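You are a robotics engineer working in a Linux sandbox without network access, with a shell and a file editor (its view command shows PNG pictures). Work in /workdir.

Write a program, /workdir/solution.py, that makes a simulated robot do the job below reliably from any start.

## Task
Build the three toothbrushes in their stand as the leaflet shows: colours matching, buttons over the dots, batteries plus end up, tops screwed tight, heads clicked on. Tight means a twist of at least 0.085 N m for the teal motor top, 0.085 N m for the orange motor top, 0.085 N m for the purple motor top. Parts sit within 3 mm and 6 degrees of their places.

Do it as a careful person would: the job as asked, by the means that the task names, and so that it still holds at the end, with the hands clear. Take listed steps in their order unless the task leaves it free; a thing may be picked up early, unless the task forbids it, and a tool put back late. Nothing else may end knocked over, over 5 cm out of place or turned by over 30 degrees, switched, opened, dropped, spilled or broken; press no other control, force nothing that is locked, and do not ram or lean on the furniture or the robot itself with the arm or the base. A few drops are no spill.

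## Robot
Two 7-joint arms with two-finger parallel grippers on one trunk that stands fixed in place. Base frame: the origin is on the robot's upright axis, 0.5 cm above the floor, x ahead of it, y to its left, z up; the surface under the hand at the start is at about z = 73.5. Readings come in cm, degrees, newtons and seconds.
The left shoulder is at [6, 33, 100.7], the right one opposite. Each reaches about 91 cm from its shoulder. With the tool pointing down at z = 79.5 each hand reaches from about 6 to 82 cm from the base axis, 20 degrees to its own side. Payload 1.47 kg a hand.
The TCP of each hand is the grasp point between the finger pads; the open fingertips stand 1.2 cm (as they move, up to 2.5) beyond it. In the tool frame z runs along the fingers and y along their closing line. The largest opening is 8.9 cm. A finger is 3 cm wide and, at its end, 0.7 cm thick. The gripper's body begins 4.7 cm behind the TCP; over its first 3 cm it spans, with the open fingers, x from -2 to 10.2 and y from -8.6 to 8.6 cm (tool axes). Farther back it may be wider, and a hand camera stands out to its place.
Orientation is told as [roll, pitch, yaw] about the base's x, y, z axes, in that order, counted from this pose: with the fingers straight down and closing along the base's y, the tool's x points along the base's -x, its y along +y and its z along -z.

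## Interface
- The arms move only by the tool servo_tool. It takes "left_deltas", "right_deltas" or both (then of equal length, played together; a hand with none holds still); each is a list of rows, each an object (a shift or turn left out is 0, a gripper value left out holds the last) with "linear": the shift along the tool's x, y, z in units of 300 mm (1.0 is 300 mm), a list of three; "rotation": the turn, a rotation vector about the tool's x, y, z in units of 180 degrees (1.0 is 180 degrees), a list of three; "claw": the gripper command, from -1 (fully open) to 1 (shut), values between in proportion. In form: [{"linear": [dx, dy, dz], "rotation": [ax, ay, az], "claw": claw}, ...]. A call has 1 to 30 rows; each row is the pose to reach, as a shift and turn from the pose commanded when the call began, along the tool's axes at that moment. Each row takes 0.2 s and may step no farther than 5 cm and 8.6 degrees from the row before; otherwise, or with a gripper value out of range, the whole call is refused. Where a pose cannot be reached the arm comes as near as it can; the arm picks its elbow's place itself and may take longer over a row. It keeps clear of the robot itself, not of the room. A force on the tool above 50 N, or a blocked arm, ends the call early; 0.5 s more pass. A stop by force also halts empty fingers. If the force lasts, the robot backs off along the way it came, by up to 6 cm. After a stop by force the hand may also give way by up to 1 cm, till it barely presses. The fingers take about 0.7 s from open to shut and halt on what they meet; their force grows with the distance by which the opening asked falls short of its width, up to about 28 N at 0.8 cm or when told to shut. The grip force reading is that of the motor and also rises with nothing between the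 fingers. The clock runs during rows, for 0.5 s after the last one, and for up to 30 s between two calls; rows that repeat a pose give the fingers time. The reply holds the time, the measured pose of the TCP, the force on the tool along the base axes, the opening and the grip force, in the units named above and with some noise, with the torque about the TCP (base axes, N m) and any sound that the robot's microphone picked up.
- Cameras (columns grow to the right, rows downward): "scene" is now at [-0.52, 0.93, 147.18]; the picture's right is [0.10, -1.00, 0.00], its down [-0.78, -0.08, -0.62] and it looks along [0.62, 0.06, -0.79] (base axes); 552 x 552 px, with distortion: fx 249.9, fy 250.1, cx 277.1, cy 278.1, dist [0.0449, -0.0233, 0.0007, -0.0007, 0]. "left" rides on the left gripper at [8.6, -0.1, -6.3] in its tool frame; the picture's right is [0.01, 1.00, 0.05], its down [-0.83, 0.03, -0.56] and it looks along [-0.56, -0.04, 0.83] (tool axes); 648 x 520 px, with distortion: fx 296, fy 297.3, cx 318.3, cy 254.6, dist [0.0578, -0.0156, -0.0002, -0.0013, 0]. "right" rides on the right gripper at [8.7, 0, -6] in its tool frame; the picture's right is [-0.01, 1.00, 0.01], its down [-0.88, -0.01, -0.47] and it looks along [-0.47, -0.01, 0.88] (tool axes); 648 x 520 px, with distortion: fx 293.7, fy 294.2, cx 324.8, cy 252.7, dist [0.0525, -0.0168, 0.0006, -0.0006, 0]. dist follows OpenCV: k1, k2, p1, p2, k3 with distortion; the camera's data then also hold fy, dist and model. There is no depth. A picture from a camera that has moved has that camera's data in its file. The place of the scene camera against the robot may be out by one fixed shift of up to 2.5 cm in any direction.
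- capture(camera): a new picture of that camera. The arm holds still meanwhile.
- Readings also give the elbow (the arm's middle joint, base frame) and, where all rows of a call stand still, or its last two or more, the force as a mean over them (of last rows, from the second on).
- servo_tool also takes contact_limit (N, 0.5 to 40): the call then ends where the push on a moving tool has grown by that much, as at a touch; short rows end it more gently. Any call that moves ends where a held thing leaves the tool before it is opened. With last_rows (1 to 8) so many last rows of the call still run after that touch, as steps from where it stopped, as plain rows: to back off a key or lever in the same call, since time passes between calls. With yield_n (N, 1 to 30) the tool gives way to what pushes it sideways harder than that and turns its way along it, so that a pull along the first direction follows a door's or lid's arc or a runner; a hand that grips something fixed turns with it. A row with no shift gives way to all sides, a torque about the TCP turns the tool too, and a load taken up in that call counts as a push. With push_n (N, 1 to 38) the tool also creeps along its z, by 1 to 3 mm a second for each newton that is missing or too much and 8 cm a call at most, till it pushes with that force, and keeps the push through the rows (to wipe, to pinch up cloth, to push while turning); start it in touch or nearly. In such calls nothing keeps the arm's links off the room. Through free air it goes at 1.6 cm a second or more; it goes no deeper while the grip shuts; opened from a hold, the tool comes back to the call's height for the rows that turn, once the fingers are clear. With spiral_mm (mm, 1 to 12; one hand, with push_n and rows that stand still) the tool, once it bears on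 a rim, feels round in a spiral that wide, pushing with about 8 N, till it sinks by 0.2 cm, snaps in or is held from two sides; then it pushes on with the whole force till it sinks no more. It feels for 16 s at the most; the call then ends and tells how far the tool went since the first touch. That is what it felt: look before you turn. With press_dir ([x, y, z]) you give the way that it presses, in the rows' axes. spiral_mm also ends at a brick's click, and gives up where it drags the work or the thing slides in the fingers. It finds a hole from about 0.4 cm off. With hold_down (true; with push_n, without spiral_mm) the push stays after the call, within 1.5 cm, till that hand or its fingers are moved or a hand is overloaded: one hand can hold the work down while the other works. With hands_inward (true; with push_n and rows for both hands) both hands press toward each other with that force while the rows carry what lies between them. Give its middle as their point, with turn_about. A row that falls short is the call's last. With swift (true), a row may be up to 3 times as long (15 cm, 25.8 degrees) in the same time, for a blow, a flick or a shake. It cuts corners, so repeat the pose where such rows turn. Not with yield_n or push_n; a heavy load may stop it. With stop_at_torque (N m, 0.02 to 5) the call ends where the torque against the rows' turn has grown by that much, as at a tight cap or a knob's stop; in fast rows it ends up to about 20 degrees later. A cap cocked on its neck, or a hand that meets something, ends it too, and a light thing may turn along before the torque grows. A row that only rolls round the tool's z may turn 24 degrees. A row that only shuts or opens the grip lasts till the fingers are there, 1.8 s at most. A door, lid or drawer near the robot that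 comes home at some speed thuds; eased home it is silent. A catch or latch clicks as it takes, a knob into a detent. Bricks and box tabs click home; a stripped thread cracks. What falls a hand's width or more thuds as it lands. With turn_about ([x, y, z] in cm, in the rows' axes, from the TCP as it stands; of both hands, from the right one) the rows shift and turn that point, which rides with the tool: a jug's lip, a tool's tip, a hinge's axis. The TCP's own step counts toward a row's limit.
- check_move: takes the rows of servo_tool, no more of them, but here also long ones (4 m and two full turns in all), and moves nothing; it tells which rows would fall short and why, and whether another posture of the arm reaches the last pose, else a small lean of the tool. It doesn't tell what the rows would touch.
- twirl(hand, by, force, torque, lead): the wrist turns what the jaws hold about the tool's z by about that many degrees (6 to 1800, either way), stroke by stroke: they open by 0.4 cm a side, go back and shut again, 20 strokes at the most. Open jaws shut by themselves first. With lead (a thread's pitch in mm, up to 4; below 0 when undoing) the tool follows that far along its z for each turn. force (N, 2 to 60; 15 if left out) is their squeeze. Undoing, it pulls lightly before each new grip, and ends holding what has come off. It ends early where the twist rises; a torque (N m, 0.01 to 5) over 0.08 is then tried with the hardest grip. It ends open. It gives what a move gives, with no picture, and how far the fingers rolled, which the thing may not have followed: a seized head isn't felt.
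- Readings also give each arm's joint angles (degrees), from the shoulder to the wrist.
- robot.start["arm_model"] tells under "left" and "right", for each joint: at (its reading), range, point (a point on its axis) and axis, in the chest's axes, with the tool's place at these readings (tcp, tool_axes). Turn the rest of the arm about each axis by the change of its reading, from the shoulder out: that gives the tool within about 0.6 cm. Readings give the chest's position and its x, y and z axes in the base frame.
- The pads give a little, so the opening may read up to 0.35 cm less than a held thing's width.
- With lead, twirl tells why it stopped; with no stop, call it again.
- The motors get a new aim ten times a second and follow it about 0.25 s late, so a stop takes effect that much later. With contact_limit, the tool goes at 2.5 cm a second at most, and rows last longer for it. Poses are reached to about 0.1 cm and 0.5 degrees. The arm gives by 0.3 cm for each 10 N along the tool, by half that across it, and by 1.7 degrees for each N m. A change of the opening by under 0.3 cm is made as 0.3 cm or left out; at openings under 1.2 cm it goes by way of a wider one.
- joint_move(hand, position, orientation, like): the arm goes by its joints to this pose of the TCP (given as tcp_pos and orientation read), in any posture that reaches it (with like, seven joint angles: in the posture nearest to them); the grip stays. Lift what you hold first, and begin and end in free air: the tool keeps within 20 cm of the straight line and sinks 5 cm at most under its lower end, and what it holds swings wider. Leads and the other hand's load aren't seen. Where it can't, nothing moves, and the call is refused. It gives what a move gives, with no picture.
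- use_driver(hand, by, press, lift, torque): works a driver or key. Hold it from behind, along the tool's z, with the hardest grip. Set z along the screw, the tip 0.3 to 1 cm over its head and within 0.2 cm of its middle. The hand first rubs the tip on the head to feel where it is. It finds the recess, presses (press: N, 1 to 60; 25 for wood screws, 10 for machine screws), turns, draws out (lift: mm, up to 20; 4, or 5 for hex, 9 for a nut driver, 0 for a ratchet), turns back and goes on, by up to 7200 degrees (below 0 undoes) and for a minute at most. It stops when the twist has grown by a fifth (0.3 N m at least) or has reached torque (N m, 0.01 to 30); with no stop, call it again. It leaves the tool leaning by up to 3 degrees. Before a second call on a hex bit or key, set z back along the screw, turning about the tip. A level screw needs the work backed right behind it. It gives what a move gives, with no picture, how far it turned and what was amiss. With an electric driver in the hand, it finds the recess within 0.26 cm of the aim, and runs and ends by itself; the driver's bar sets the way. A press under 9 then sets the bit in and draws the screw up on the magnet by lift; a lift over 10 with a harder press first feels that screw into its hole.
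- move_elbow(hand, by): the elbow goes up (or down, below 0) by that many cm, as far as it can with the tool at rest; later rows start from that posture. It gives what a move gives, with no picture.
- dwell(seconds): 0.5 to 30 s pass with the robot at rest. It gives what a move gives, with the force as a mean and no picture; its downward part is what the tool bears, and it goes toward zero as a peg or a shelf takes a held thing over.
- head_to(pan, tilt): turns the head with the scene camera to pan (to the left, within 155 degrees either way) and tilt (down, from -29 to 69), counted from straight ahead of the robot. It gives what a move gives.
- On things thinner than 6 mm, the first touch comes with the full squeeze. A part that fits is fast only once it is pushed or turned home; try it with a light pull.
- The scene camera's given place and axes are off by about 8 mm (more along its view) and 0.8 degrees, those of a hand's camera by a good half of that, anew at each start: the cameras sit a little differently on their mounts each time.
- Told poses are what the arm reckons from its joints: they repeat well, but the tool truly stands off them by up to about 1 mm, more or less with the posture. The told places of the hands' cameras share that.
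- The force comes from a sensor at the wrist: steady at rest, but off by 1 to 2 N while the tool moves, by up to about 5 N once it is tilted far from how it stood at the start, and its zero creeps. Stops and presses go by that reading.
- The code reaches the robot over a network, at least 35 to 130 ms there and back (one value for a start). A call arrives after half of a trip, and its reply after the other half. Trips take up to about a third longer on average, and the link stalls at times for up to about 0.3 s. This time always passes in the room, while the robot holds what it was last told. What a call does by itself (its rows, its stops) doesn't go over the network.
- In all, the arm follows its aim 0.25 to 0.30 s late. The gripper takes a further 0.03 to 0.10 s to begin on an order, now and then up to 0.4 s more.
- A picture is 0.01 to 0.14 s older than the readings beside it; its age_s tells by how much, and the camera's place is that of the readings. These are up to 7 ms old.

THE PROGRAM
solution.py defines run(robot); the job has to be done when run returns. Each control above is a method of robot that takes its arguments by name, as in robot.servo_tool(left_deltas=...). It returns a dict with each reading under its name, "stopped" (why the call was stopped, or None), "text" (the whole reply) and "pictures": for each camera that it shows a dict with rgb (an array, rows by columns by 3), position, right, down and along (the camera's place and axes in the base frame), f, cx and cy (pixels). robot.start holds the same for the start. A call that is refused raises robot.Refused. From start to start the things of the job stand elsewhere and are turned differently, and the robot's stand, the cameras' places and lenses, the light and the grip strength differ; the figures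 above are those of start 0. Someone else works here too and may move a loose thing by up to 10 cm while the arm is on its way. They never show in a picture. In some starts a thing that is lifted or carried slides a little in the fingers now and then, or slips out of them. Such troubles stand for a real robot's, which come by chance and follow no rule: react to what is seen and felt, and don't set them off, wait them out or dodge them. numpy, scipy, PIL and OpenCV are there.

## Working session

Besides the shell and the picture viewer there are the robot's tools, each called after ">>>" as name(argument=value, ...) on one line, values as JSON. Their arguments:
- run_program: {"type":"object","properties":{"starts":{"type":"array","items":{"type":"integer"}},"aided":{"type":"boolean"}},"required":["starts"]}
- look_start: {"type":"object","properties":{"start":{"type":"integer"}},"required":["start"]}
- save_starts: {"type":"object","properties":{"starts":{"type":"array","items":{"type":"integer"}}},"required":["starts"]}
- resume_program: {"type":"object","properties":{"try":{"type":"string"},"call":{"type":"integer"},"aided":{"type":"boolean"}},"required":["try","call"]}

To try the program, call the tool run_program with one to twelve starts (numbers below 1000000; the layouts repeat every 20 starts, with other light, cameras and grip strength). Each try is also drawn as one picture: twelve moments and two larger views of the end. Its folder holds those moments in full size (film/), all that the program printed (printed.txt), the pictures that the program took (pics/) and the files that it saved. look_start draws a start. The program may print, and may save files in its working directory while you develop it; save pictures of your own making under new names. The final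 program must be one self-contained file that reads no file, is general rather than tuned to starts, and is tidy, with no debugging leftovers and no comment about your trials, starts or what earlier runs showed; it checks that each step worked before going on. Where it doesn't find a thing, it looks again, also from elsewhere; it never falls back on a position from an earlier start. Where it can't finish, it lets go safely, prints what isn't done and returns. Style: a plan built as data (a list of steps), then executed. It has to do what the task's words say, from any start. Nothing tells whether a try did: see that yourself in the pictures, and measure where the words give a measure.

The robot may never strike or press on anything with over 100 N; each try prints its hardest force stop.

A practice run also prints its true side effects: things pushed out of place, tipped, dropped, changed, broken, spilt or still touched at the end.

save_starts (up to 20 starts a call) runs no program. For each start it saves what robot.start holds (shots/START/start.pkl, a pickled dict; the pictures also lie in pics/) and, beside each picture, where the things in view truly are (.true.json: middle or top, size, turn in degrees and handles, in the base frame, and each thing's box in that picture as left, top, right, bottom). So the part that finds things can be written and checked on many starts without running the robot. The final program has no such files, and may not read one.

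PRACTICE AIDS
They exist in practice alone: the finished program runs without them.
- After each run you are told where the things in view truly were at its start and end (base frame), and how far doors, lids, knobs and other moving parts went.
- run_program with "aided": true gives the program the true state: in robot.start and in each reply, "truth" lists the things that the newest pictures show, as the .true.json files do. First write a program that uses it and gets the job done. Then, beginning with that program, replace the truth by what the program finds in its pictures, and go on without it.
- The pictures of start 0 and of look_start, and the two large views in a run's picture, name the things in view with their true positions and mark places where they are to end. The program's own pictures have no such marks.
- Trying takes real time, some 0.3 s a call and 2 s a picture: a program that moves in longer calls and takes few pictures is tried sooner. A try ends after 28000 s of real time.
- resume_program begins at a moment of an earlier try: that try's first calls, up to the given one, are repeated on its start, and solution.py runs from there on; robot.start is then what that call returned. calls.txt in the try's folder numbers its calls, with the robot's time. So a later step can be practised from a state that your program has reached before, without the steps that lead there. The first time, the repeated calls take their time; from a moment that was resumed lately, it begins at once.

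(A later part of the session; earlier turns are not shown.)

```bash
cd /workdir && cat src/60_work.py src/90_run.py
```

```text
# ------------------------------------------------------------------- the work

SNUG, TIGHT = 0.06, 0.14  # N m; the second is safely over the twist that is asked for
WIND_UP = 27.5  # how far a handle turns in its socket under that twist
SQUARE = 2.0  # a button counts as over its dot within this angle
# How far over its seat a part may be when it is let go, and when it has settled.
RELEASE = {"handle": 0.3, "battery": 0.9, "top": 0.55, "head": 1.15}
SETTLED = {"handle": 0.25, "battery": 0.3, "top": 0.55, "head": 1.1}
NEAR_SEAT = np.array([0.3, 0.3, 0.4, 0.5, 0.5, 10])  # the slack of a mounted part

# Where each hand looks from: distance and angle from its shoulder, and its lean.
SURVEY = [(36, 15, 10), (50, 12, 45), (50, -15, 45), (50, -40, 45), (38, -48, 10), (36, -15, 10)]
# How each hand looks at the stand: its yaw, roll and pitch, and its distance.
ORBIT = [(55, 15, 20, 13), (105, -15, -8, 12), (155, 0, 28, 19),
         (205, 18, -8, 12), (255, -15, 20, 13), (305, 0, -12, 18)]


class Assembler:
    """The steps of the job. Each checks its result and raises a Setback if that is amiss."""

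    def __init__(self, robot):
        self.world, link = World(), Link(robot)
        self.arms = [Arm(link, side, self.world) for side in ("left", "right")]
        self.planner = Planner(self.world, self.arms)
        self.overview = []  # the views of the newest survey
        self.rounds = 0  # counts surveys and orbits, so that each looks from other places

    # Looking

    def bring(self, arm, tool, posture=None, gap=None):
        """Take a hand to a pose, with the other one out of its way."""
        for other in self.arms:
            if other is not arm:
                other.park()
        if gap is not None and not arm.held and arm.gap > gap + 0.3:
            arm.set_gap(gap)
        arm.travel(tool, posture)
        if gap is not None and not arm.held and arm.gap < gap - 0.3:
            arm.set_gap(gap)

    def sweep(self):
        """Views of the whole table."""
        views, aside = [], 6 * ((self.rounds + 1) % 3 - 1)
        self.rounds += 1
        for arm, (distance, angle, lean) in product(self.arms, SURVEY):
            centre = shift(*arm.chain.shoulder[:2], self.world.table + 24.5)
            self.bring(arm, centre @ turn(z=angle * arm.outward + aside) @ shift(distance)
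                       @ turn(z=180) @ turn(y=lean) @ DOWN, gap=0)
            views.append(arm.look())
        return views

    def look_at(self, point, azimuths):
        """Close views of a point from these sides, as far as the hands get there."""
        views = []
        for azimuth in azimuths:
            stance = self.planner.vantage(point, azimuth)
            if stance:
                self.bring(*stance, gap=LOOKING_GAP)
                views.append(stance[0].look())
        if not views:
            raise Setback("no camera gets near enough")
        return views

    def look_at_front(self, point):
        return self.look_at(point, heading(-self.world.stand[:, 1]) + np.array([-30, 30]))

    def survey(self):
        self.overview = self.sweep()
        if not self.world.find_stand(self.overview):
            raise Setback("the stand is not to be seen")
        self.world.find_leaflet(self.overview)

    def calibrate(self):
        def options(arm):
            for lean, aside, back in product(range(0, 51, 10), (0, -25, 25), (0, 4, 8)):
                tool = (shift(*middle) @ turn(z=arm.bearing(middle)) @ turn(y=-lean)
                        @ turn(z=yaw + aside) @ turn(roll, pitch) @ shift(z=distance + back) @ DOWN)
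                if lowest(tool, hand_boxes(0)) > self.world.table + 10:
                    yield tool, (lean + abs(aside) + 3 * back) / 15

        views, middle = [], apply(self.world.stand, [0, -1, PLATE])
        for arm, (yaw, roll, pitch, distance) in product(self.arms[::-1], ORBIT):
            stance = self.planner.stance([arm], options, 0)
            if stance:
                self.bring(*stance, gap=0)
                views.append(arm.look())
        before = self.world.stand
        self.world.find_stand(views)
        unmoved = norm((self.world.stand - before)[:3, 3]) < 1.5
        if not unmoved:
            self.overview = self.sweep()
        agreeing = self.world.calibrate(views + self.overview)
        dbg('calibrated', unmoved, [sum(v.arm is a for v in agreeing & set(views)) for a in self.arms], len(views), self.world.scale, versus_stand(self.world.stand, self.world))  #D
        if min(sum(view.arm is arm for view in agreeing & set(views)) for arm in self.arms) < 4:
            raise Setback("the views of the stand do not agree")

    def find_things(self):
        self.world.find_things(self.overview)
        missing = [str(part) for part in self.world.parts.values() if part.pose is None]
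        if missing:
            self.overview = self.sweep()
            raise Setback(f"not to be seen: {', '.join(missing)}")

    def locate_stand(self):
        world = self.world
        views = self.look_at_front(world.stand[:3, 3])
        if world.confirm_stand(views):
            return
        if not (world.find_stand(views) or world.find_stand(self.sweep())):
            raise Setback("the stand is not to be seen")
        if not world.confirm_stand(self.look_at_front(world.stand[:3, 3])):
            raise Setback("the stand is not where it seemed to be")

    def locate(self, part):
        """Find out exactly how a loose part rests; false if it is nowhere on the table."""
        world = self.world
        for _ in range(3):
            if part.pose is None and not world.search(part, self.sweep()):
                break
            middle = world.middle(part)
            sides = [60, 180, 300] if part.kind == "handle" else [120, 240]
            nearest = min(self.arms, key=lambda arm: arm.distance(middle))
            views = self.look_at(middle, nearest.bearing(middle) + np.array(sides))
            if world.confirm(part, views, world.slack(part, 0.5)):
                if part.has_front and part.standing:
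                    world.find_front(part, views)
                return True
            world.search(part, views)
        return False

    def inspect(self, part):
        """Look at a part on its brush; gives its pose as seen from its seat, or None."""
        world = self.world
        views = self.look_at_front(world.middle(part))
        if not world.confirm_stand(views):
            raise Setback("the stand has moved")
        if not world.confirm(part, views, NEAR_SEAT):
            return None
        if part.has_front:
            world.find_front(part, views)
        dbg('inspect', part, (inv(world.seat(part)) @ part.pose)[:3, 3], rotvec(inv(world.seat(part)) @ part.pose))  #D
        off = inv(world.seat(part)) @ part.pose
        if norm(off[:2, 3]) < 0.6:
            part.pose = world.seat(part) @ shift(z=off[2, 3]) @ turn(z=rotvec(off)[2])
        return off

    def is_seated(self, part):
        """Find a part, on the table or on its brush; true if it sits there as it should."""
        if not part.mounted:
            if self.locate(part):
                return False
            part.pose, part.mounted = self.world.seat(part), True
        off = self.inspect(part)
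        if off is None:
            part.pose, part.mounted = None, False
            raise Setback(f"the {part} is not to be seen")
        return off[2, 3] < SETTLED[part.kind] and (not part.has_front or abs(rotvec(off)[2]) < 20)

    # Carrying

    def close_on(self, part, grip):
        """Lower the open fingers round a part and shut them."""
        arm, tool = grip.arm, grip.pose @ grip.grasp
        if arm.slide(tool, step=0.5, contact_limit=6):
            arm.failed.append(tool)
            raise Setback(f"the fingers met something at the {part}")
        arm.set_gap(0)
        dbg('gap', part, arm.gap, grip.width, arm.read('grip_force'), arm.read('wrist_force'))  #D
        if abs(arm.gap - grip.width) > 0.6:
            raise Setback(f"the fingers missed the {part}")

    def release(self, arm):
        arm.set_gap(arm.gap + OPENING)
        arm.held = None
        arm.rise(LIFT - 1)

    def pick(self, part, grip):
        world, arm = self.world, grip.arm
        self.bring(arm, grip.hover, grip.posture, grip.width + OPENING)
        if not world.still_there(part, arm.look()):
            raise Setback(f"the {part} has moved")
        self.close_on(part, grip)
        arm.held, arm.hold, arm.hold_view, arm.hold_gap = part, inv(grip.grasp), arm.look(), arm.gap
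        part.pose, part.mounted = None, False
        dbg('gripped', versus(part, arm.pose @ arm.hold, world))  #D
        arm.rise(grip.lift)
        if not arm.still_holds:
            raise Setback(f"the {part} slipped out of the fingers")

    def check_hold(self, arm):
        """See whether the held part is still there, and how far it has slid; gives the view."""
        view = arm.look()
        if not arm.still_holds:
            raise Setback(f"the {arm.held} slipped out of the fingers")
        move = slippage(placed(self.world.pieces(arm.held), arm.hold), arm.hold_view, view)
        dbg('hold' if np.allclose(move, np.eye(4)) else 'SLID', arm.held, np.array(slippage.dbg), (move @ arm.hold - arm.hold)[:3, 3], rotvec(move)[1], 'before', versus(arm.held, arm.pose @ arm.hold, self.world), 'after', versus(arm.held, arm.pose @ move @ arm.hold, self.world))  #D
        arm.hold, arm.hold_view = move @ arm.hold, view
        return view

    def put(self, part, grip, seated):
        """Carry the held part to its seat or to a spot on the table, and let go of it there."""
        world, arm = self.world, grip.arm
        self.bring(arm, grip.hover, grip.posture)
        view, clicks = self.check_hold(arm), arm.link.clicks
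        goal, mouth, allowed = grip.pose.copy(), 0.5, 1.2
        if seated:
            load = apply(arm.pose @ arm.hold, world.scale * HULLS[part.kind])
            carrier = world.carrier(part)
            if not (world.still_there(carrier, view, load) if carrier
                    else world.confirm_stand([view], load)):
                raise Setback(f"the seat of the {part} has moved")
            goal[:3, 3] = world.seat(part)[:3, 3]
            mouth, allowed = world.measures(part).sunk, RELEASE[part.kind]
        tool = goal @ inv(arm.hold)
        arm.slide(shift(z=mouth + 0.7) @ tool, step=0.5, contact_limit=6)
        arm.slide(shift(z=allowed - 0.5 if seated else -0.6) @ tool, step=0.15, contact_limit=4)
        dbg('lowered', part, (arm.pose - tool)[:3, 3], arm.read('wrist_force'), versus(part, arm.pose @ arm.hold, world))  #D
        for search in ({}, {"spiral_mm": 3}):
            if seated and (arm.pose - tool)[2, 3] > allowed and arm.still_holds:
                arm.nudge(**search)
                dbg('SPIRAL' if search else 'NUDGE', part, (arm.pose - tool)[:3, 3], arm.read('wrist_force'))  #D
        if (arm.pose - tool)[2, 3] > allowed or not arm.still_holds:
            arm.failed.append(tool)
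            raise Setback(f"the {part} did not go down to its place")
        part.pose, part.mounted = goal, seated
        if seated and part.kind == "head":
            arm.press(36, depth=(arm.pose - tool)[2, 3] + 0.5)
            part.clicked = arm.link.clicks > clicks
            dbg('pressed', part, part.clicked, (arm.pose - tool)[:3, 3], arm.read('wrist_force'), versus(part, goal, world), yaws(part.colour))  #D
        self.release(arm)

    def mount(self, part):
        for _ in range(5):
            if self.is_seated(part):
                return
            blocker = self.planner.blocker(part)
            load = blocker if blocker and self.locate(blocker) else part
            grip, seated = self.planner.route(load, aside=load is not part)
            self.pick(load, grip.before)
            self.put(load, grip, seated)
        raise Setback(f"the {part} is not seated")

    # Screwing and clicking

    def approach(self, part, grip):
        """Bring a hand over the uppermost part of a brush."""
        self.bring(grip.arm, grip.hover, grip.posture, grip.width + OPENING)
        if not self.world.still_there(part, grip.arm.look()):
            raise Setback(f"the {part} has moved")

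    def tighten(self, top):
        grip, sweep = self.planner.stroke(top)
        dbg('stroke', grip.arm.side, grip.lean, sweep, grip.cost)  #D
        arm, axis = grip.arm, grip.pose[:3, 3]
        self.approach(top, grip)
        idle = arm.twist(axis)
        self.close_on(top, grip)
        twist = 0
        for _ in range(1200 // sweep):
            turned = 0
            while turned < sweep - 3 and twist < TIGHT:
                if twist < SNUG / 2:
                    turned -= arm.swing(axis, turned - sweep, 5, stop_at_torque=SNUG)
                turned -= arm.swing(axis, -2.5, 1.25)
                twist = arm.twist(axis) - idle
                dbg('turn', turned, twist, arm.read('wrist_force'), yaws(top.colour))  #D
            if twist >= TIGHT:
                break
            arm.set_gap(arm.gap + 1)
            arm.swing(axis, turned, 8)
            arm.set_gap(0)
        else:
            raise Setback(f"the {top} does not get tight")
        unwound = arm.swing(axis, WIND_UP, 1, stop_at_torque=twist + SNUG)
        dbg('back', unwound, twist, yaws(top.colour))  #D
        top.pose = self.world.seat(top)
        self.release(arm)
        if unwound < WIND_UP - 3:
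            raise Setback("the handle jammed in its socket, which may have loosened the top")

    def square(self, handle):
        """Turn a brush in its socket till its button is over the dot."""
        uppermost = self.world.brush(handle.colour)[-1]
        for _ in range(4):
            off = self.inspect(handle)
            if off is None or not handle.facing_known or abs(rotvec(off)[2]) > 30:
                raise Setback(f"the button of the {handle} is not to be seen")
            if abs(rotvec(off)[2]) < SQUARE:
                return
            grip, = cheapest(self.planner.on_brush(uppermost), 1)
            self.approach(uppermost, grip)
            self.close_on(uppermost, grip)
            grip.arm.swing(grip.pose[:3, 3], -rotvec(off)[2], 1, stop_at_torque=SNUG)
            uppermost.pose = uppermost.pose @ turn(z=-rotvec(off)[2])
            dbg('squared', yaws(handle.colour))  #D
            self.release(grip.arm)
        raise Setback(f"the button of the {handle} is not over its dot")

    def click(self, head):
        """Press on a head with the fingertips, unless it clicked as it was set on."""
        if head.clicked:
            return
        grip, = cheapest(self.planner.on_brush(head), 1)
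        self.approach(head, grip)
        arm, tip = grip.arm, apply(head.pose, [0, 0, self.world.measures(head).length])
        tool = frame(grip.hover[:3, :3], tip) @ shift(z=-TIP)
        arm.slide(shift(z=1.5) @ tool)
        arm.set_gap(0)
        arm.slide(shift(z=-1) @ tool, step=0.15, contact_limit=4)
        head.clicked = arm.press(43, depth=1.5)
        dbg('fingertips', head.clicked, (arm.pose - tool)[:3, 3], arm.read('wrist_force'))  #D
        arm.rise(3)
        off = self.inspect(head)
        if off is None or off[2, 3] > (0.35 if head.clicked else 0.12):
            raise Setback(f"the {head} did not click")

    # After a setback

    def free_hands(self):
        """Take the hands away from the work, and set down what they carry."""
        for arm in self.arms:
            if not arm.still_holds:
                arm.held = None
                arm.set_gap(arm.gap + OPENING * (arm.read("grip_force") > 10))
            arm.rise(np.clip(20 - arm.height(arm.pose), 0, LIFT - 1))
        if self.world.extent is not None:
            self.locate_stand()
        for arm in self.arms:
            if arm.held:
                self.put(arm.held, self.planner.way_out(arm), seated=False)

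    def withdraw(self):
        for arm in self.arms:
            arm.park()


# ------------------------------------------------------------------- the plan

ATTEMPTS = 4


@dataclass
class Step:
    words: str
    action: callable
    arguments: tuple = ()


PREPARATION = [Step("survey the table", Assembler.survey),
               Step("calibrate the cameras on the stand", Assembler.calibrate),
               Step("find the parts", Assembler.find_things)]
LET_GO = Step("let go", Assembler.free_hands)
WITHDRAW = Step("take the hands clear", Assembler.withdraw)

# The leaflet's stages; each is done for all three brushes before the next.
STAGES = [[("stand the {} in its socket", Assembler.mount, "handle")],
          [("put the {} in, plus end up", Assembler.mount, "battery")],
          [("set the {} on", Assembler.mount, "top"),
           ("screw the {} tight", Assembler.tighten, "top"),
           ("turn the button of the {} over its dot", Assembler.square, "handle")],
          [("set the {} on", Assembler.mount, "head"),
           ("click the {} home", Assembler.click, "head")],
          [("see that the button of the {} is still over its dot", Assembler.square, "handle")]]


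def assembly_plan(world):
    """The steps for all brushes, the farthest first so that no hand reaches over a taller one."""
    colours = sorted(COLOURS, key=lambda colour: -world.socket(colour)[0, 3])
    return [Step(words.format(world.parts[kind, colour]), action, (world.parts[kind, colour],))
            for stage in STAGES for colour in colours for words, action, kind in stage]


def attempt(assembler, step):
    """Try a step a few times; true once it is done."""
    for repeat in range(ATTEMPTS):
        try:
            if repeat:
                assembler.free_hands()
            step.action(assembler, *step.arguments)
            return True
        except Setback as setback:
            dbg('SETBACK', setback)  #D
            print(f"Could not {step.words}: {setback}.")
    return False


def execute(assembler, plan):
    """Do the steps in their order; gives those that are left undone."""
    for index, step in enumerate(plan):
        checkpoint(assembler, step)  #D
        if not attempt(assembler, step):
            attempt(assembler, LET_GO)
            return plan[index:]
    return []


def run(robot):
    assembler = Assembler(robot)
    if resumed(assembler): return execute(assembler, resumed(assembler))  #D
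    undone = execute(assembler, PREPARATION) or execute(assembler, assembly_plan(assembler.world))
    undone += execute(assembler, [WITHDRAW])
    print("Not done: " + "; ".join(step.words for step in undone) if undone else "All done.")
```

```bash
cd /workdir && cat src/00_head.py src/10_geometry.py src/20_shapes.py src/40_arm.py
```

```text
"""Build three toothbrushes in their stand: handles, batteries, motor tops, brush heads.

The hand cameras survey the table and are calibrated on the stand's three dots. Each part is
located by fitting its shape to close views, carried to its place and checked there. A part that
lies on its side, or that one hand cannot take all the way, is set down in between.
"""
from copy import copy
from dataclasses import astuple, dataclass, replace
from functools import cached_property
from itertools import pairwise, permutations, product

import cv2
import numpy as np
from numpy.linalg import inv, norm
from scipy.optimize import least_squares
from scipy.spatial import ConvexHull, KDTree
from scipy.spatial.transform import Rotation


class Setback(Exception):
    """A step did not work out as it should; it may be tried again."""


# ------------------------------------------------------------------ geometry
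# Lengths are in cm, angles in degrees, poses are 4 x 4 matrices in the base frame.

DOWN = np.diag([-1.0, 1.0, -1.0, 1.0])  # the tool at roll = pitch = yaw = 0


def frame(rotation=np.eye(3), origin=(0, 0, 0)):
    pose = np.eye(4)
    pose[:3, :3], pose[:3, 3] = rotation, origin
    return pose


def shift(x=0.0, y=0.0, z=0.0):
    return frame(origin=(x, y, z))


def turn(x=0.0, y=0.0, z=0.0):
    """The turn by this rotation vector."""
    return frame(Rotation.from_rotvec([x, y, z], degrees=True).as_matrix())


def turned_about(point, angle, pose):
    """The pose, swung about the vertical through a point."""
    return shift(*point) @ turn(z=angle) @ inv(shift(*point)) @ pose


def spun(pose, step):
    """The pose, swung all the way round its vertical in such steps."""
    return [turned_about(pose[:3, 3], angle, pose) for angle in range(0, 360, step)]


def apply(pose, points):
    return np.asarray(points, float) @ pose[:3, :3].T + pose[:3, 3]


def rotvec(pose):
    return Rotation.from_matrix(pose[:3, :3]).as_rotvec(degrees=True)


def heading(vector):
    return np.degrees(np.arctan2(vector[1], vector[0]))


def wrap(angle):
    return (angle + 180) % 360 - 180


def grid(*axes):
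    """All combinations of the values on the axes, one to a row."""
    return np.stack(np.meshgrid(*axes, indexing="ij"), -1).reshape(-1, len(axes)).astype(float)


# -------------------------------------------------------------------- shapes
# The set's measures at scale 1. A part's frame lies in the middle of its foot, with z along
# its axis and -y to its front (button, bristles); the stand's lies under its middle socket.

COLOURS = ("teal", "orange", "purple")
PAINTS = (*COLOURS, "green")
PLATE, COLLAR, SOCKET_PITCH, DOT_OFFSET = 1.6, 3.6, 7.5, 2.8
THREAD_PITCH = 0.2
CLUTTER_HEIGHT = 5.4  # no wooden block is taller


@dataclass
class Measures:
    length: float
    painted: float  # the height of the middle of its coloured area
    seat: float  # the height of its foot over the handle's, once it is mounted
    sunk: float  # how far it goes into or over what carries it
    width: float  # where it is gripped
    grip_standing: float  # how far up from its foot the fingers end
    grip_lying: float  # the same for the middle of the fingertips, when it lies on its side


MEASURES = {
    "handle": Measures(7.4, 3.5, 0.0, 2.0, 2.45, 3.6, 3.8),
    "battery": Measures(5.0, 4.0, 3.6, 3.76, 1.4, 3.45, 2.0),
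    "top": Measures(5.5, 1.1, 6.6, 2.0, 2.55, 0.5, 1.75),
    "head": Measures(6.9, 1.8, 10.65, 1.45, 1.2, 4.6, 4.4),
}


def lathe(*rings):
    """The points of rings round the z axis, each (height, radius) or (height, x, y radius)."""
    angles = np.arange(32) * np.pi / 16
    return np.vstack([np.c_[ring[1] * np.cos(angles), ring[-1] * np.sin(angles), [ring[0]] * 32]
                      for ring in rings])


# Each kind of part as convex pieces: (finish, points). "paint" is the part's own colour.
SHAPES = {
    "handle": [("paint", lathe((0, 1.13, 0.86), (3.4, 1.23, 1.17))),
               ("paint", lathe((3.4, 1.22), (6.6, 1.22))),
               ("white", lathe((6.6, 0.98), (7.36, 0.98))),
               ("white", apply(shift(z=5.15) @ turn(x=90), lathe((1.2, 0.48), (1.28, 0.48))))],
    "battery": [("black", lathe((0, 0.7), (3.3, 0.7))),
                ("paint", lathe((3.3, 0.68), (4.7, 0.68))),
                ("white", lathe((4.7, 0.68), (4.87, 0.68)))],
    "top": [("paint", lathe((0, 1.12), (0.3, 1.3), (2.2, 1.27))),
            ("white", lathe((2.2, 1.27), (3.3, 1.1), (4.1, 0.7))),
            ("white", lathe((4.1, 0.15), (5.5, 0.15)))],
    "head": [("paint", lathe((0, 0.58), (1.0, 0.59), (3.3, 0.34))),
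             ("paint", lathe((3.3, 0.34), (4.8, 0.27))),
             ("paint", np.vstack([grid((-0.5, 0.5), (-0.07, 0.14), (4.84, 6.76)),
                                  grid((-0.39, 0.39), (-0.18, 0.25), (4.84, 6.76)),
                                  grid((-0.39, 0.39), (-0.07, 0.14), (4.73, 6.87))])),
             ("white", grid((-0.41, 0.41), (-1.1, -0.18), (4.86, 6.65)))],
}
HULLS = {kind: np.vstack([points for _, points in pieces]) for kind, pieces in SHAPES.items()}

# The ways in which a part can rest on the table; heads also stand on their block.
UPRIGHT = np.eye(4)
RESTS = {
    "handle": [UPRIGHT, shift(z=1.22) @ turn(y=90)],
    "battery": [UPRIGHT, shift(z=0.7) @ turn(y=90)],
    "top": [UPRIGHT, shift(z=1.58) @ turn(y=98.3)],
    "head": [UPRIGHT, *(shift(z=0.58) @ turn(y=tilt) @ turn(z=roll)
                        for tilt, roll in ((91, 0), (91, 180), (84, 90), (93, 270))),
             shift(z=1.2)],
}


# ---------------------------------------------------------------------- arms

MAX_GAP = 8.88
TIP = 2.5  # how far the nearly shut fingertips stand beyond the TCP
PAD = 1.55  # half the width of a finger pad
LENS, SIGHT = np.array([8.8, 0, -6.1]), np.array([-0.5, 0, 0.866])  # of the camera, roughly
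TRAVEL_MARGIN = 1.2
GIVE = 0.03  # of the arm, for each newton


class Link:
    """The robot's controls, with its newest readings."""

    def __init__(self, robot):
        self.robot = robot
        self.state = dict(robot.start)
        self.clicks = 0  # how many the microphone has picked up

    def __call__(self, control, **arguments):
        try:
            reply = getattr(self.robot, control)(**arguments)
        except self.robot.Refused as refusal:
            raise Setback(f"{control} was refused: {refusal}") from None
        self.state.update(reply)
        self.clicks += any(sound in str(reply.get("heard")) for sound in ("snap", "click"))
        return reply


class Chain:
    """Kinematics of one arm, for many postures at once."""

    def __init__(self, model, chest):
        self.zero = np.array(model["at"])
        self.low, self.high = (np.array(model["range"]) + [7, -7]).T
        self.low[3] = 38  # short of the stretched elbow, where the arm would lock
        self.points = apply(chest, model["point"])
        self.axes = np.array(model["axis"]) @ chest[:3, :3].T
        self.tool = chest @ frame(np.transpose(model["tool_axes"]), model["tcp"])
        self.shoulder = self.points[0]

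    def forward(self, postures):
        """The tool's poses, and a point and the axis of each joint."""
        rotation, origin = np.tile(np.eye(3), (len(postures), 1, 1)), 0
        points, axes = [], []
        for point, axis, angles in zip(self.points, self.axes, np.radians(postures - self.zero).T):
            points.append(rotation @ point + origin)
            axes.append(rotation @ axis)
            rotation = rotation @ Rotation.from_rotvec(np.outer(angles, axis)).as_matrix()
            origin = points[-1] - rotation @ point
        moved = np.tile(np.eye(4), (len(postures), 1, 1))
        moved[:, :3, :3], moved[:, :3, 3] = rotation, origin
        return moved @ self.tool, np.stack(points, 1), np.stack(axes, 1)

    def follow(self, postures, goals, tidy_steps=0):
        """The postures that lead from these to the goals, and which of them get there.

        During the tidy steps the elbow is also drawn to its highest place.
        """
        postures, goals = np.array(postures, float), np.array(goals)
        for step in range(tidy_steps + 12):
            tools, points, axes = self.forward(postures)
            twist = Rotation.from_matrix(goals[:, :3, :3] @ tools[:, :3, :3].mT).as_rotvec()
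            error = np.hstack([goals[:, :3, 3] - tools[:, :3, 3], 30 * twist])
            jacobian = np.dstack([np.cross(axes, tools[:, None, :3, 3] - points), 30 * axes]).mT
            pull = np.radians(postures) * [0, 0, -0.6, 0, -0.08, 0, 0] * (step < tidy_steps)
            rest = error[..., None] - jacobian @ pull[..., None]
            damped = jacobian @ jacobian.mT + 0.3 * np.eye(6)
            change = np.degrees(pull + (jacobian.mT @ np.linalg.solve(damped, rest))[..., 0])
            postures += change / np.maximum(1, abs(change).max(1, keepdims=True) / 25)
            if step < tidy_steps:
                postures[:, 6] = wrap(postures[:, 6])
            postures[:, :6] = np.clip(postures, self.low, self.high)[:, :6]
        return postures, (norm(error, axis=1) < 0.05) & (abs(postures[:, 6]) < self.high[6])

    def solve(self, goals):
        """The most natural posture for each goal, and which goals are in reach."""
        wrists = [(0, 50), (75, 50), (-75, 50), (0, -35)]
        goals = np.repeat(goals, len(wrists), axis=0)
        seeds = np.tile([0.0, 20, 0, 110, 0, 0, 0], (len(goals), 1))
        seeds[:, 0] = heading((goals[:, :3, 3] - self.shoulder).T) * self.axes[0, 2]
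        seeds[:, 4:6] = wrists * (len(goals) // len(wrists))
        roll = self.forward(seeds)[0][:, :3, :3].mT @ goals[:, :3, :3]
        roll = heading([roll[:, 0, 0] + roll[:, 1, 1], roll[:, 1, 0] - roll[:, 0, 1]])
        seeds[:, 6] = roll * np.sign(self.axes[6] @ self.tool[:3, 2])
        postures, reached = self.follow(seeds, goals, tidy_steps=20)
        cost = np.where(reached, abs(postures) @ [0, 0, 1, 0, 0.2, 0, 0.1], np.inf)
        best = cost.reshape(-1, len(wrists)).argmin(1) + np.arange(0, len(goals), len(wrists))
        return postures[best], reached[best] & (abs(postures[best, 2]) < 70)


def hand_boxes(gap):
    """The gripper as boxes (low and high corner) in the tool's frame; the pads come first."""
    half = gap / 2
    tip = np.sqrt(5.5 ** 2 - (half - 0.9) ** 2) - 3  # the fingers swing on 5.5 cm links
    boxes = []
    for width, inner, outer, back, front in [(PAD, 0, 0.7, 4, 0), (0.85, 0.7, 1.4, 4, 0.5),
                                             (1.5, 0, 2.7, 5.6, 3.8), (1.5, 0, 5.4, 8.5, 5.3)]:
        boxes.append([(-width, half + inner, tip - back), (width, half + outer, tip - front)])
        boxes.append([(-width, -half - outer, tip - back), (width, -half - inner, tip - front)])
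    return np.array(boxes + [
        [(-3, -5.8, -7.5), (3, 5.8, -4.6)],  # palm
        [(-4, -6.5, -16), (4, 6.5, -7.5)],  # body
        [(-5.5, -2.2, -12.5), (8, 2.2, -8)],  # plug and camera bracket
        [(7, -2.4, -10.7), (11.9, 2.4, -5.7)],  # camera
    ])


def hand_clearance(tools, boxes, obstacles):
    """For each pose of the tool, the distance from its boxes to the nearest obstacle point."""
    middles, halves = boxes.mean(1), (boxes[:, 1] - boxes[:, 0]) / 2
    clearances = []
    for tool in tools:
        near = apply(inv(tool), obstacles[norm(obstacles - tool[:3, 3], axis=1) < 22])
        outside = np.maximum(abs(near[:, None] - middles) - halves, 0)
        clearances.append(norm(outside, axis=2).min(initial=5))
    return np.array(clearances)


def lowest(tools, boxes):
    """For each pose of the tool, the height of the lowest corner of its boxes."""
    tools = np.reshape(tools, (-1, 4, 4))
    up, halves = tools[:, 2, :3], (boxes[:, 1] - boxes[:, 0]) / 2
    return (up @ boxes.mean(1).T - abs(up) @ halves.T).min(1) + tools[:, 2, 3]


class Arm:
    """One arm with its gripper and its camera."""

    def __init__(self, link, side, world):
        self.link, self.side, self.world = link, side, world
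        chest = frame(np.transpose(link.state["chest axes"]), link.state["chest position"])
        self.chain = Chain(link.state["arm_model"][side], chest)
        self.outward = np.sign(self.chain.shoulder[1])
        self.berth = self.chain.shoulder + [28, 16 * self.outward, 1]
        self.aim = self.pose  # the commanded pose, which rows count from
        self.mount = np.eye(4)  # corrects the told place and axes of the camera
        self.held = None  # the part between the fingers
        self.hold = None  # its pose in the tool's frame
        self.hold_view = None  # shows it there
        self.hold_gap = 0.0
        self.failed = []  # poses of the tool that did not work out

    def read(self, name):
        return self.link.state[f"{self.side}_{name}"]

    @property
    def pose(self):
        rotation = Rotation.from_euler("xyz", self.read("orientation"), degrees=True)
        return frame(rotation.as_matrix(), self.read("tcp_pos")) @ DOWN

    @property
    def posture(self):
        return np.array(self.read("joint angles"))

    @property
    def gap(self):
        return self.read("finger_gap")

    @property
    def still_holds(self):
        return self.held is not None and abs(self.gap - self.hold_gap) < 0.5

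    def distance(self, point):
        return norm(point[:2] - self.chain.shoulder[:2])

    def bearing(self, point):
        return heading(point[:2] - self.chain.shoulder[:2])

    def boxes(self):
        """The gripper as it is now, with what it holds."""
        if not self.held:
            return hand_boxes(self.gap)
        points = apply(self.hold, self.world.scale * HULLS[self.held.kind])
        return np.vstack([hand_boxes(self.gap), [[points.min(0), points.max(0)]]])

    def clearance(self, postures, boxes, obstacles):
        """For each posture, how far hand, wrist and forearm keep from the obstacles."""
        tools, points, axes = self.chain.forward(np.array(postures))
        tcp, along, wrist = tools[:, :3, 3], tools[:, :3, 2], points[:, 5]
        clearances = hand_clearance(tools, boxes, obstacles)
        for start, end, radius in [(tcp - 18 * along, tcp - 25 * along, 5.0),
                                   (wrist - 3 * axes[:, 5], wrist + 3 * axes[:, 5], 5.5),
                                   (wrist, points[:, 3], 5.5)]:
            span, offsets = (end - start)[:, None], obstacles[::3] - start[:, None]
            share = np.clip((offsets * span).sum(2) / (span ** 2).sum(2), 0, 1)
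            to_things = norm(offsets - share[..., None] * span, axis=2).min(1, initial=20)
            to_table = np.minimum(start[:, 2], end[:, 2]) - self.world.table
            clearances = np.minimum(clearances, np.minimum(to_things, to_table) - radius)
        return clearances

    def rate(self, tools, boxes, obstacles, lift=0.0):
        """How awkward each pose of the tool is (infinite if impossible), and the postures above."""
        tools = np.reshape(tools, (-1, 4, 4))
        costs, postures = np.full(len(tools), np.inf), np.zeros((len(tools), 7))
        likely = ((norm(tools[:, :3, 3] - 28 * tools[:, :3, 2] - self.chain.shoulder, axis=1) < 72)
                  & (lowest(tools, boxes[:4]) > self.world.table + 0.1)
                  & (lowest(tools, boxes[4:]) > self.world.table + 0.8))
        if likely.any():
            low, reached = self.chain.solve(tools[likely])
            high, lifted = self.chain.follow(low, shift(z=lift) @ tools[likely])
            room = np.minimum(*(self.clearance(end, boxes, obstacles) for end in (low, high)))
            spare = np.minimum(high - self.chain.low, self.chain.high - high).min(1)
            straight_wrist = np.minimum(abs(low[:, 5]), abs(high[:, 5]))
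            cost = (np.maximum(2 - room, 0) ** 2 + np.maximum(1 - spare / 15, 0)
                    + np.maximum(2 - straight_wrist / 10, 0) + abs(high[:, 2]) / 60)
            costs[likely] = np.where(reached & lifted & (room > 0.25), cost, np.inf)
            postures[likely] = high
        for tool in self.failed:
            costs += 3 * (abs((tools - tool)[:, :3] / [0.3, 0.3, 0.3, 9]).max((1, 2)) < 1)
        return costs, postures

    def travel(self, goal, posture=None):
        """Go through free air to a pose, rising as far as the things on the way demand."""
        self.failed.append(goal)
        if posture is None:
            (posture,), (reached,) = self.chain.solve([goal])
            if not reached:
                raise Setback(f"a pose is out of the {self.side} hand's reach")
        for floor in (8.7, 13, 17, 21, 25, 30):
            up, down = self.ascent(self.posture, floor), self.ascent(posture, floor)[::-1]
            if self.is_free(up[-1], down[0]):
                break
        else:
            raise Setback(f"the {self.side} hand has no free way")
        stops = [stop for start, end in pairwise(up + down) for stop in self.legs(start, end)]
        for tool, stop in zip([*self.chain.forward(np.array(stops))[0][:-1], goal], stops):
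            angles = Rotation.from_matrix((tool @ DOWN)[:3, :3]).as_euler("xyz", degrees=True)
            reply = self.link("joint_move", hand=self.side, position=tool[:3, 3].tolist(),
                              orientation=angles.tolist(), like=stop.tolist())
            self.aim = self.pose if reply["stopped"] else tool
            if reply["stopped"]:
                raise Setback(f"the {self.side} hand was stopped: {reply['stopped']}")
        self.failed.pop()

    def height(self, tools):
        """How far the hand and its load are over the table."""
        return lowest(tools, self.boxes()).min() - self.world.table

    def ascent(self, posture, floor):
        """Postures that lift the hand this high: straight up while it can, then by the shoulder."""
        postures, (tool,) = [posture], self.chain.forward(posture[None])[0]
        rises = np.arange(floor - self.height(tool), 0.8, -1)
        if len(rises):
            lifted, reached = self.chain.follow([posture] * len(rises),
                                                [shift(z=rise) @ tool for rise in rises])
            postures += list(lifted[reached][:1])
            lacking = rises[0] - rises[reached].max(initial=0)
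            if lacking:
                postures.append(postures[-1] - [0, lacking, 0, 0, 0, 0, 0])
        return postures

    def is_free(self, start, end):
        path = np.linspace(start, end, 3 + int(abs(end - start).max() / 2.5))
        height = self.height(self.chain.forward(path)[0])
        room = self.clearance(path, self.boxes(), self.world.obstacles())
        return height > CLUTTER_HEIGHT - 0.3 and room.min() > TRAVEL_MARGIN

    def legs(self, start, end):
        """Split a move so that the tool stays near the chord of each leg and a load turns little."""
        track = self.chain.forward(np.linspace(start, end, 11))[0][:, :3, 3]
        bulge = norm(track - np.linspace(track[0], track[-1], 11), axis=1).max()
        sag = track[[0, -1], 2].min() - track[:, 2].min()
        swing = abs(end - start) @ [0, 0, 0, 0, 1.5, 1.5, 1] if self.held else 0
        if bulge < 12 and sag < 3 and swing < 140:
            return [end]
        return self.legs(start, (start + end) / 2) + self.legs((start + end) / 2, end)

    def servo(self, rows, **options):
        return self.link("servo_tool", **{f"{self.side}_deltas": rows}, **options)

    def slide(self, goal, step=2.0, **options):
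        """Go to a nearby pose in a straight line; true if something stopped the hand."""
        move = inv(self.aim) @ goal
        linear, rotation = move[:3, 3], rotvec(move)
        if norm(rotation) < 0.4:  # finer than the arm can turn
            rotation = np.zeros(3)
        count = int(np.clip(np.ceil(max(norm(linear) / step, norm(rotation) / 5)), 1, 30))
        rows = [{"linear": (linear * share / 30).tolist(),
                 "rotation": (rotation * share / 180).tolist()}
                for share in np.arange(1, count + 1) / count]
        stopped = self.servo(rows, **options)["stopped"]
        self.aim = self.pose if stopped else self.aim @ shift(*linear) @ turn(*rotation)
        return bool(stopped) or norm(self.aim[:3, 3] - self.pose[:3, 3]) > 0.5

    def rise(self, height):
        self.slide(shift(z=height) @ self.aim, step=1.0)

    def nudge(self, **options):
        """Push down lightly."""
        self.servo([{"linear": [0, 0, 0]}] * 8, push_n=10, press_dir=(-self.aim[2, :3]).tolist(),
                   **options)
        self.aim = self.pose

    def press(self, force, depth):
        """Press down step by step, keeping to the vertical, till something clicks; true if so."""
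        start, clicks, idle = self.pose, self.link.clicks, self.read("wrist_force")[2]
        upright = start
        for _ in range(16):
            lacking = force + idle - self.read("wrist_force")[2]
            if self.link.clicks > clicks or lacking < 2 or (start - upright)[2, 3] > depth:
                break
            step = np.clip(lacking * GIVE, 0.12, 0.3)
            self.slide(shift(z=-step) @ upright @ inv(self.pose) @ self.aim, step=0.1)
            upright = shift(z=(self.pose - start)[2, 3]) @ start
            dbg('press', (self.pose - start)[:3, 3], rotvec(self.pose @ inv(start)), self.read('wrist_force'), self.link.clicks > clicks)  #D
        self.slide(upright, step=0.2)
        return self.link.clicks > clicks

    def swing(self, point, angle, step, **options):
        """Turn about the vertical through a point, along a thread; gives the angle turned."""
        start, up = self.pose, self.aim[2, :3]
        angles = np.linspace(0, angle, 1 + int(np.ceil(abs(angle) / step)))[1:]
        rows = [{"linear": (up * THREAD_PITCH * part / 360 / 30).tolist(),
                 "rotation": (up * part / 180).tolist()} for part in angles]
        reply = self.servo(rows, turn_about=apply(inv(self.aim), point).tolist(), **options)
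        goal = shift(z=THREAD_PITCH * angle / 360) @ turned_about(point, angle, self.aim)
        self.aim = self.pose if reply["stopped"] else goal
        return rotvec(self.pose @ inv(start))[2]

    def twist(self, point):
        """The torque on the hand about the vertical through a point, in N m."""
        self.link("dwell", seconds=0.5)
        lever = (self.pose[:3, 3] - point) / 100
        return (self.read("ft_torque") + np.cross(lever, self.read("wrist_force")))[2]

    def set_gap(self, gap):
        self.servo([{"claw": 1 - 2 * min(gap, MAX_GAP) / MAX_GAP}])

    def look(self):
        """A picture by the hand's camera, once the arm has come to rest."""
        self.link("dwell", seconds=0.5)
        return View(self.link("capture", camera=self.side)["pictures"][self.side], self)

    @property
    def parked(self):
        return norm(self.pose[:3, 3] - self.berth) < 3

    def park(self):
        if not self.parked:
            self.travel(shift(*self.berth) @ turn(z=self.bearing(self.berth) + 180) @ DOWN)
```

```bash
cd /workdir && cat src/50_planning.py; cat dev/harness.py
```

```text
# ------------------------------------------------------------------ planning

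LIFT = 6.5  # how far over a resting part the hand comes and goes
OPENING = 1.5  # how much wider than a part the fingers open
LOOKING_GAP = 6.0
DETOUR = 2.0  # the cost of setting a part down on the way
LEANS = (0, 15, 30, 45, 55, 65, 75, 85, 98, 110, 125)  # of the fingers from a part's axis


@dataclass
class Grip:
    """A way for a hand to hold a part."""
    arm: Arm
    lean: float  # above 0 the camera is on the side of the part's tip
    grasp: np.ndarray  # the tool's pose in the part's frame
    width: float  # of the part between the pads
    cost: float
    pose: np.ndarray = None  # of the part
    lift: float = 0.0
    posture: np.ndarray = None  # of the arm, that much higher
    before: "Grip" = None  # the same grip where the part was before

    @property
    def hover(self):
        return shift(z=self.lift) @ self.pose @ self.grasp


def cheapest(grips, count):
    """The best grips, no two of them with the same hand and lean."""
    best = {}
    for grip in sorted(grips, key=lambda grip: grip.cost):
        best.setdefault((grip.arm, grip.lean), grip)
    return list(best.values())[:count]


class Planner:
    """Chooses grips, places to set parts down, and places to look from."""

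    def __init__(self, world, arms):
        self.world, self.arms = world, arms

    def grips(self, part, rest):
        """The ways to take hold of a part that rests like this."""
        size, standing = self.world.measures(part), rest[2, 2] > 0.8
        pads = hand_boxes(size.width + OPENING)[:4]
        leans = {side * lean for lean in LEANS for side in (1, -1) if lean < 70 or not standing}
        sides = [(turn(z=spin), 0) for spin in range(0, 360, 15)]
        if part.kind == "head":  # by its flats; off the pads' middle where its neighbour is near
            sides = [(shift(y=-0.42) @ turn(z=spin) @ shift(off), abs(off) + 0.7 * (spin % 180 == 0))
                     for spin, off in product(range(0, 360, 90), (0, -0.7, 0.7) if standing else [0])]
        for lean, (side, extra) in product(sorted(leans), sides):
            sine = np.sin(np.radians(lean))
            height = size.grip_standing + PAD * abs(sine) if standing else size.grip_lying
            tips = shift(-sine, 0, height) @ turn(y=lean) @ DOWN @ shift(z=-TIP)
            cost = abs(lean) / 20 + extra
            if not standing:
                upward = (rest @ side)[2, 0] * np.sign(lean)
                if upward < 0.95:
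                    continue
                short = self.world.table + 0.25 - lowest([rest @ side @ tips], pads)[0]
                tips = shift(np.sign(lean) * short / upward) @ tips
                cost = abs(abs(lean) - 70) / 40 + 0.5 * (lean < 0) + 5 * abs((rest @ side)[2, 1])
            yield from (Grip(arm, lean, side @ tips, size.width, cost) for arm in self.arms)

    def end_grips(self, part):
        """Grips by both ends, to take a lying part out of a narrow lane."""
        length = self.world.measures(part).length
        for arm, lean, side in product(self.arms, (0, -15, 15), (-90, 90)):
            tool = (shift(*self.world.middle(part)) @ turn(z=heading(part.pose[:, 2]) + side)
                    @ turn(y=lean) @ DOWN)
            tool[2, 3] += self.world.table + 0.2 - lowest(tool, hand_boxes(length))[0]
            yield Grip(arm, lean, inv(part.pose) @ tool, length, 4 + abs(lean) / 15)

    def at(self, part, grips, poses, seated=False, lift=LIFT):
        """Those of the grips that are possible with the part at any of the poses."""
        obstacles = self.world.obstacles(part, *self.world.brush(part.colour) * seated)
        groups, possible = {}, []
        for grip, pose in product(grips, poses):
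            groups.setdefault((grip.arm, grip.width), []).append((grip, pose))
        for (arm, width), pairs in groups.items():
            rated = arm.rate([pose @ grip.grasp for grip, pose in pairs],
                             hand_boxes(width + OPENING), obstacles, lift)
            possible += [replace(grip, cost=grip.cost + cost, pose=pose, lift=lift, posture=posture,
                                 before=grip)
                         for (grip, pose), cost, posture in zip(pairs, *rated) if cost < np.inf]
        return possible

    def at_seat(self, part, grips):
        seats = spun(self.world.seat(part), 360 if part.has_front else 15)
        grips = [grip for grip in grips if grip.width == self.world.measures(part).width]
        return self.at(part, grips if part.has_front else cheapest(grips, 40), seats, seated=True,
                       lift=self.world.measures(part).sunk + 2)

    def spots(self, part, start):
        """Some roomy spots on the way to the stand, if possible in reach of both hands."""
        spots, rooms = self.world.free_spots(part)
        way = norm(spots - start[:2], axis=1) + norm(spots - self.world.stand[:2, 3], axis=1)
        far = np.max([norm(spots - arm.chain.shoulder[:2], axis=1) for arm in self.arms], axis=0)
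        chosen = []
        for spot in spots[np.argsort(way / 20 - np.minimum(rooms, 9) + np.maximum(far - 60, 0) / 2)]:
            if all(norm(spot - other) > 7 for other in chosen):
                chosen.append(spot)
        return chosen[:8]

    def stopovers(self, part, rest, start):
        """Poses at which to set a part down so that it rests like this, the best first."""
        middle = apply(rest, [0, 0, self.world.measures(part).length / 2]) * [1, 1, 0]
        return [shift(*spot) @ turn(z=yaw) @ shift(*-middle) @ rest
                for spot in self.spots(part, start) for yaw in range(0, 360, 45)]

    def picks(self, part):
        grips = [*self.grips(part, part.pose), *([] if part.standing else self.end_grips(part))]
        return self.at(part, grips, [part.pose])

    def blocker(self, part):
        """The loose neighbour that has to make way before a hand can take a part, if any."""
        def distance(other):
            return norm(self.world.body(other) - self.world.middle(part) - [0, 0, 7], axis=1).min()

        loose = [other for other in self.world.known(part) if not other.mounted]
        return None if self.picks(part) else min(loose, key=distance, default=None)

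    def route(self, part, aside=False):
        """The grip with which to put a part down next, and whether that is at its seat."""
        picks, ways = self.picks(part), []
        ready = part.kind == "top" or part.standing and (part.facing_known or not part.has_front)
        if ready and not aside:
            ways = [(grip.cost + abs(grip.posture - grip.before.posture).max() / 300, grip, True)
                    for grip in self.at_seat(part, picks)]
        for rest in [self.world.resting(UPRIGHT)] + [part.pose] * (not part.standing):
            if any(cost < DETOUR + 1 for cost, _, _ in ways):
                break
            poses = self.stopovers(part, rest, part.pose[:3, 3])
            onward = self.grips(part, rest)
            if rest[2, 2] > 0.8 or part.kind == "top":
                onward = self.at_seat(part, onward)
            else:
                onward = [replace(grip, cost=3 * DETOUR) for grip in onward if grip.lean == 65]
            firsts, seconds = (self.at(part, cheapest(grips, 4), poses) for grips in (picks, onward))
            for rank, pose in enumerate(poses):
                rest_cost = min((grip.cost for grip in seconds if grip.pose is pose), default=50)
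                ways += [(DETOUR + grip.cost / 2 + rest_cost + rank / 60, grip, False)
                         for grip in firsts if grip.pose is pose]
        if not ways:
            raise Setback(f"no hand can take the {part}")
        dbg('route', part, [(round(c, 1), g.arm.side, g.lean, f, g.pose[:2, 3]) for c, g, f in [min(ways, key=lambda way: way[0])]])  #D
        return min(ways, key=lambda way: way[0])[1:]

    def way_out(self, arm):
        """The grip with which a hand can set down what it holds."""
        grip = Grip(arm, 0, inv(arm.hold), arm.gap, 0)
        for rest in RESTS[arm.held.kind]:
            poses = self.stopovers(arm.held, self.world.resting(rest), arm.pose[:3, 3])
            if grips := self.at(arm.held, [grip], poses):
                return cheapest(grips, 1)[0]
        raise Setback(f"there is no place to set the {arm.held} down")

    def on_brush(self, part):
        """The possible grips on the uppermost part of a brush."""
        size, poses = self.world.measures(part), [part.pose if part.has_front else self.world.seat(part)]
        lift = size.length - size.grip_standing + 1.2
        if grips := self.at(part, self.grips(part, UPRIGHT), poses, seated=True, lift=lift):
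            return grips
        raise Setback(f"no hand gets at the {part}")

    def stroke(self, top):
        """A grip on a mounted top from which the hand can screw it down, and by what angle."""
        ring = {(grip.arm, grip.lean, round(heading(grip.grasp[:, 1]) / 15) % 24): grip
                for grip in self.on_brush(top)}
        strokes = []
        for (arm, lean, index), first in ring.items():
            last, worst = first, first.cost
            for count in range(1, 11):
                grip = ring.get((arm, lean, (index - count) % 24))
                if grip is None or abs(grip.posture - last.posture).max() > 45:
                    break
                last, worst = grip, max(worst, grip.cost)
                strokes.append((worst + 12 / count, first, 15 * count))
        if not strokes:
            raise Setback(f"no hand can turn the {top}")
        return min(strokes, key=lambda stroke: stroke[0])[1:]

    def stance(self, arms, options, gap, *ignored):
        """The best of some poses for a hand, each with its cost: (arm, tool, posture) or None."""
        best = (np.inf, None)
        for arm in arms:
            tools, extras = zip(*options(arm))
            boxes = arm.boxes() if arm.held else hand_boxes(gap)
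            costs, postures = arm.rate(tools, boxes, self.world.obstacles(*ignored))
            costs += np.array(extras) + 0.7 * arm.parked
            if costs.min() < best[0]:
                best = (costs.min(), (arm, tools[costs.argmin()], postures[costs.argmin()]))
        return best[1]

    def vantage(self, point, azimuth):
        """A stance from which a camera looks at a point from about this side."""
        def options(arm):
            for lean, yaw in product((0, 15, 30, 45), range(0, 360, 30)):
                tool = turn(z=arm.bearing(point)) @ turn(y=-lean) @ turn(z=yaw) @ DOWN
                for aside, slant, distance in product(range(-90, 91, 30), (40, 25), (16, 21, 28)):
                    ray = (turn(z=azimuth + aside) @ turn(y=slant))[:3, 2]
                    off = np.degrees(np.arccos(-ray @ tool[:3, :3] @ SIGHT))
                    pose = shift(*point + distance * ray) @ tool @ shift(*-LENS)
                    if off < 22 and pose[2, 3] > self.world.table + 10:
                        yield pose, (lean + off + 2 * abs(aside) - 2 * slant + 4 * distance) / 40

        return self.stance([arm for arm in self.arms if arm.held] or self.arms, options, LOOKING_GAP)


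# ===== development harness (not part of the final file)
import pickle as _pickle, time as _time
_LOG=[]
class _Proxy:
    def __init__(s,r): s._r=r; s.start=r.start; s.Refused=r.Refused; _LOG.append(('start',{},_strip(r.start)))
    def __getattr__(s,n):
        def f(**k):
            try: rep=getattr(s._r,n)(**k)
            except s.Refused as e:
                dbg('REFUSED',n,e,k.get('like') and np.array(k['like'])); raise
            _LOG.append((n,k,_strip(rep)))
            if rep.get('heard') and rep['heard']!='snap': dbg('HEARD',rep['heard'])
            if rep.get('stopped') and 'as much as was asked' not in rep['stopped']: dbg('STOP',n,rep['stopped'])
            return rep
        return f
def _strip(r):
    d={k:v for k,v in r.items() if k not in('pictures','text')}
    d['pictures']={c:{a:b for a,b in p.items() if a!='rgb'} for c,p in r.get('pictures',{}).items()}
    return d
_DBG=[]
def dbg(*a):
    t=next((l[2]['t'] for l in _LOG[::-1] if 't' in l[2]),0)
    with np.printoptions(precision=2,suppress=True,linewidth=200,legacy='1.25'):
        _DBG.append(f'[{len(_LOG)-1} {t:.0f}s] '+' '.join(f'{x:.2f}' if isinstance(x,(float,np.floating)) else str(x) for x in a))
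    if globals().get('_ECHO'): print(_DBG[-1])
_run=run
def run(robot):
    t=_time.time()
    try: _run(_Proxy(robot))
    except Exception as e:
        import traceback; dbg('CRASH',traceback.format_exc(-3)); print('CRASH',repr(e)[:100])
    finally:
        if not globals().get('_ECHO'):
            dbg('real s',_time.time()-t,'cpu',_time.process_time())
            _pickle.dump(_LOG,open('log.pkl','wb')); open('dbg.txt','w').write('\n'.join(_DBG)+'\n')
def _truth(name,near=None):
    for n,k,r in _LOG[::-1]:
        c=[t for t in r.get('truth') or [] if t['name']==name]
        if c: return min(c,key=lambda t:norm(near-t['centre'])) if near is not None else c[0]
        if n=='capture': return None
_N={'handle':'{} toothbrush handle','battery':'toothbrush battery','top':'{} motor top','head':'{} brush head'}
def versus(part,pose,w):
    mid=apply(pose,w.scale*np.array({'handle':[0,0,3.7],'battery':[0,0,2.5],'top':[0,0,2.75],'head':[0,-.25,3.43]}[part.kind]))
    t=_truth(_N[part.kind].format(part.colour),mid)
    if not t: return ''
    return f"ERR{np.round(mid-t['centre'],2)}"+(f" yaw {wrap(heading(pose[:,0])-t['yaw']):.1f}" if part.has_front else '')+f" tilt {np.degrees(np.arccos(min(1,pose[2,2]))):.1f}/{t.get('tilt')}"
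def versus_stand(pose,w):
    t=_truth('toothbrush stand')
    if not t: return ''
    return f"ERR{np.round(apply(pose,w.scale*np.array([0,-.4,1.8]))-t['centre'],2)} yaw {wrap(heading(pose[:,0])-t['yaw']):.1f} scale {t['size'][0]/23:.3f}"
def yaws(c):
    return [(t['yaw'],t['centre'][2],t.get('tilt')) for t in (_truth(n) for n in(f'{c} motor top',f'{c} toothbrush handle','toothbrush stand')) if t]
_CK={}
def checkpoint(a,step):
    dbg('==',step.words,'cpu',round(_time.process_time()))
    d=dict(a.world.__dict__); d['parts']={k:dict(p.__dict__) for k,p in a.world.parts.items()}; d.pop('dbg2',0)
    _CK[len(_LOG)-1]=_pickle.dumps((step.words,d,[x.mount for x in a.arms])); _pickle.dump(_CK,open('ck.pkl','wb'))
    open('dbg.txt','w').write('\n'.join(_DBG)+'\n')
def resumed(a):
    if not globals().get('_RESUME'): return None
    words,d,m=_pickle.loads(bytes.fromhex(_RESUME)); P=d.pop('parts'); a.world.__dict__.update(d)
    for k,p in a.world.parts.items(): p.__dict__.update(P[k])
    for x,mm in zip(a.arms,m): x.mount=mm
    plan=assembly_plan(a.world); i=[s.words for s in plan].index(words)
    return plan[i:i+_STEPS]
```

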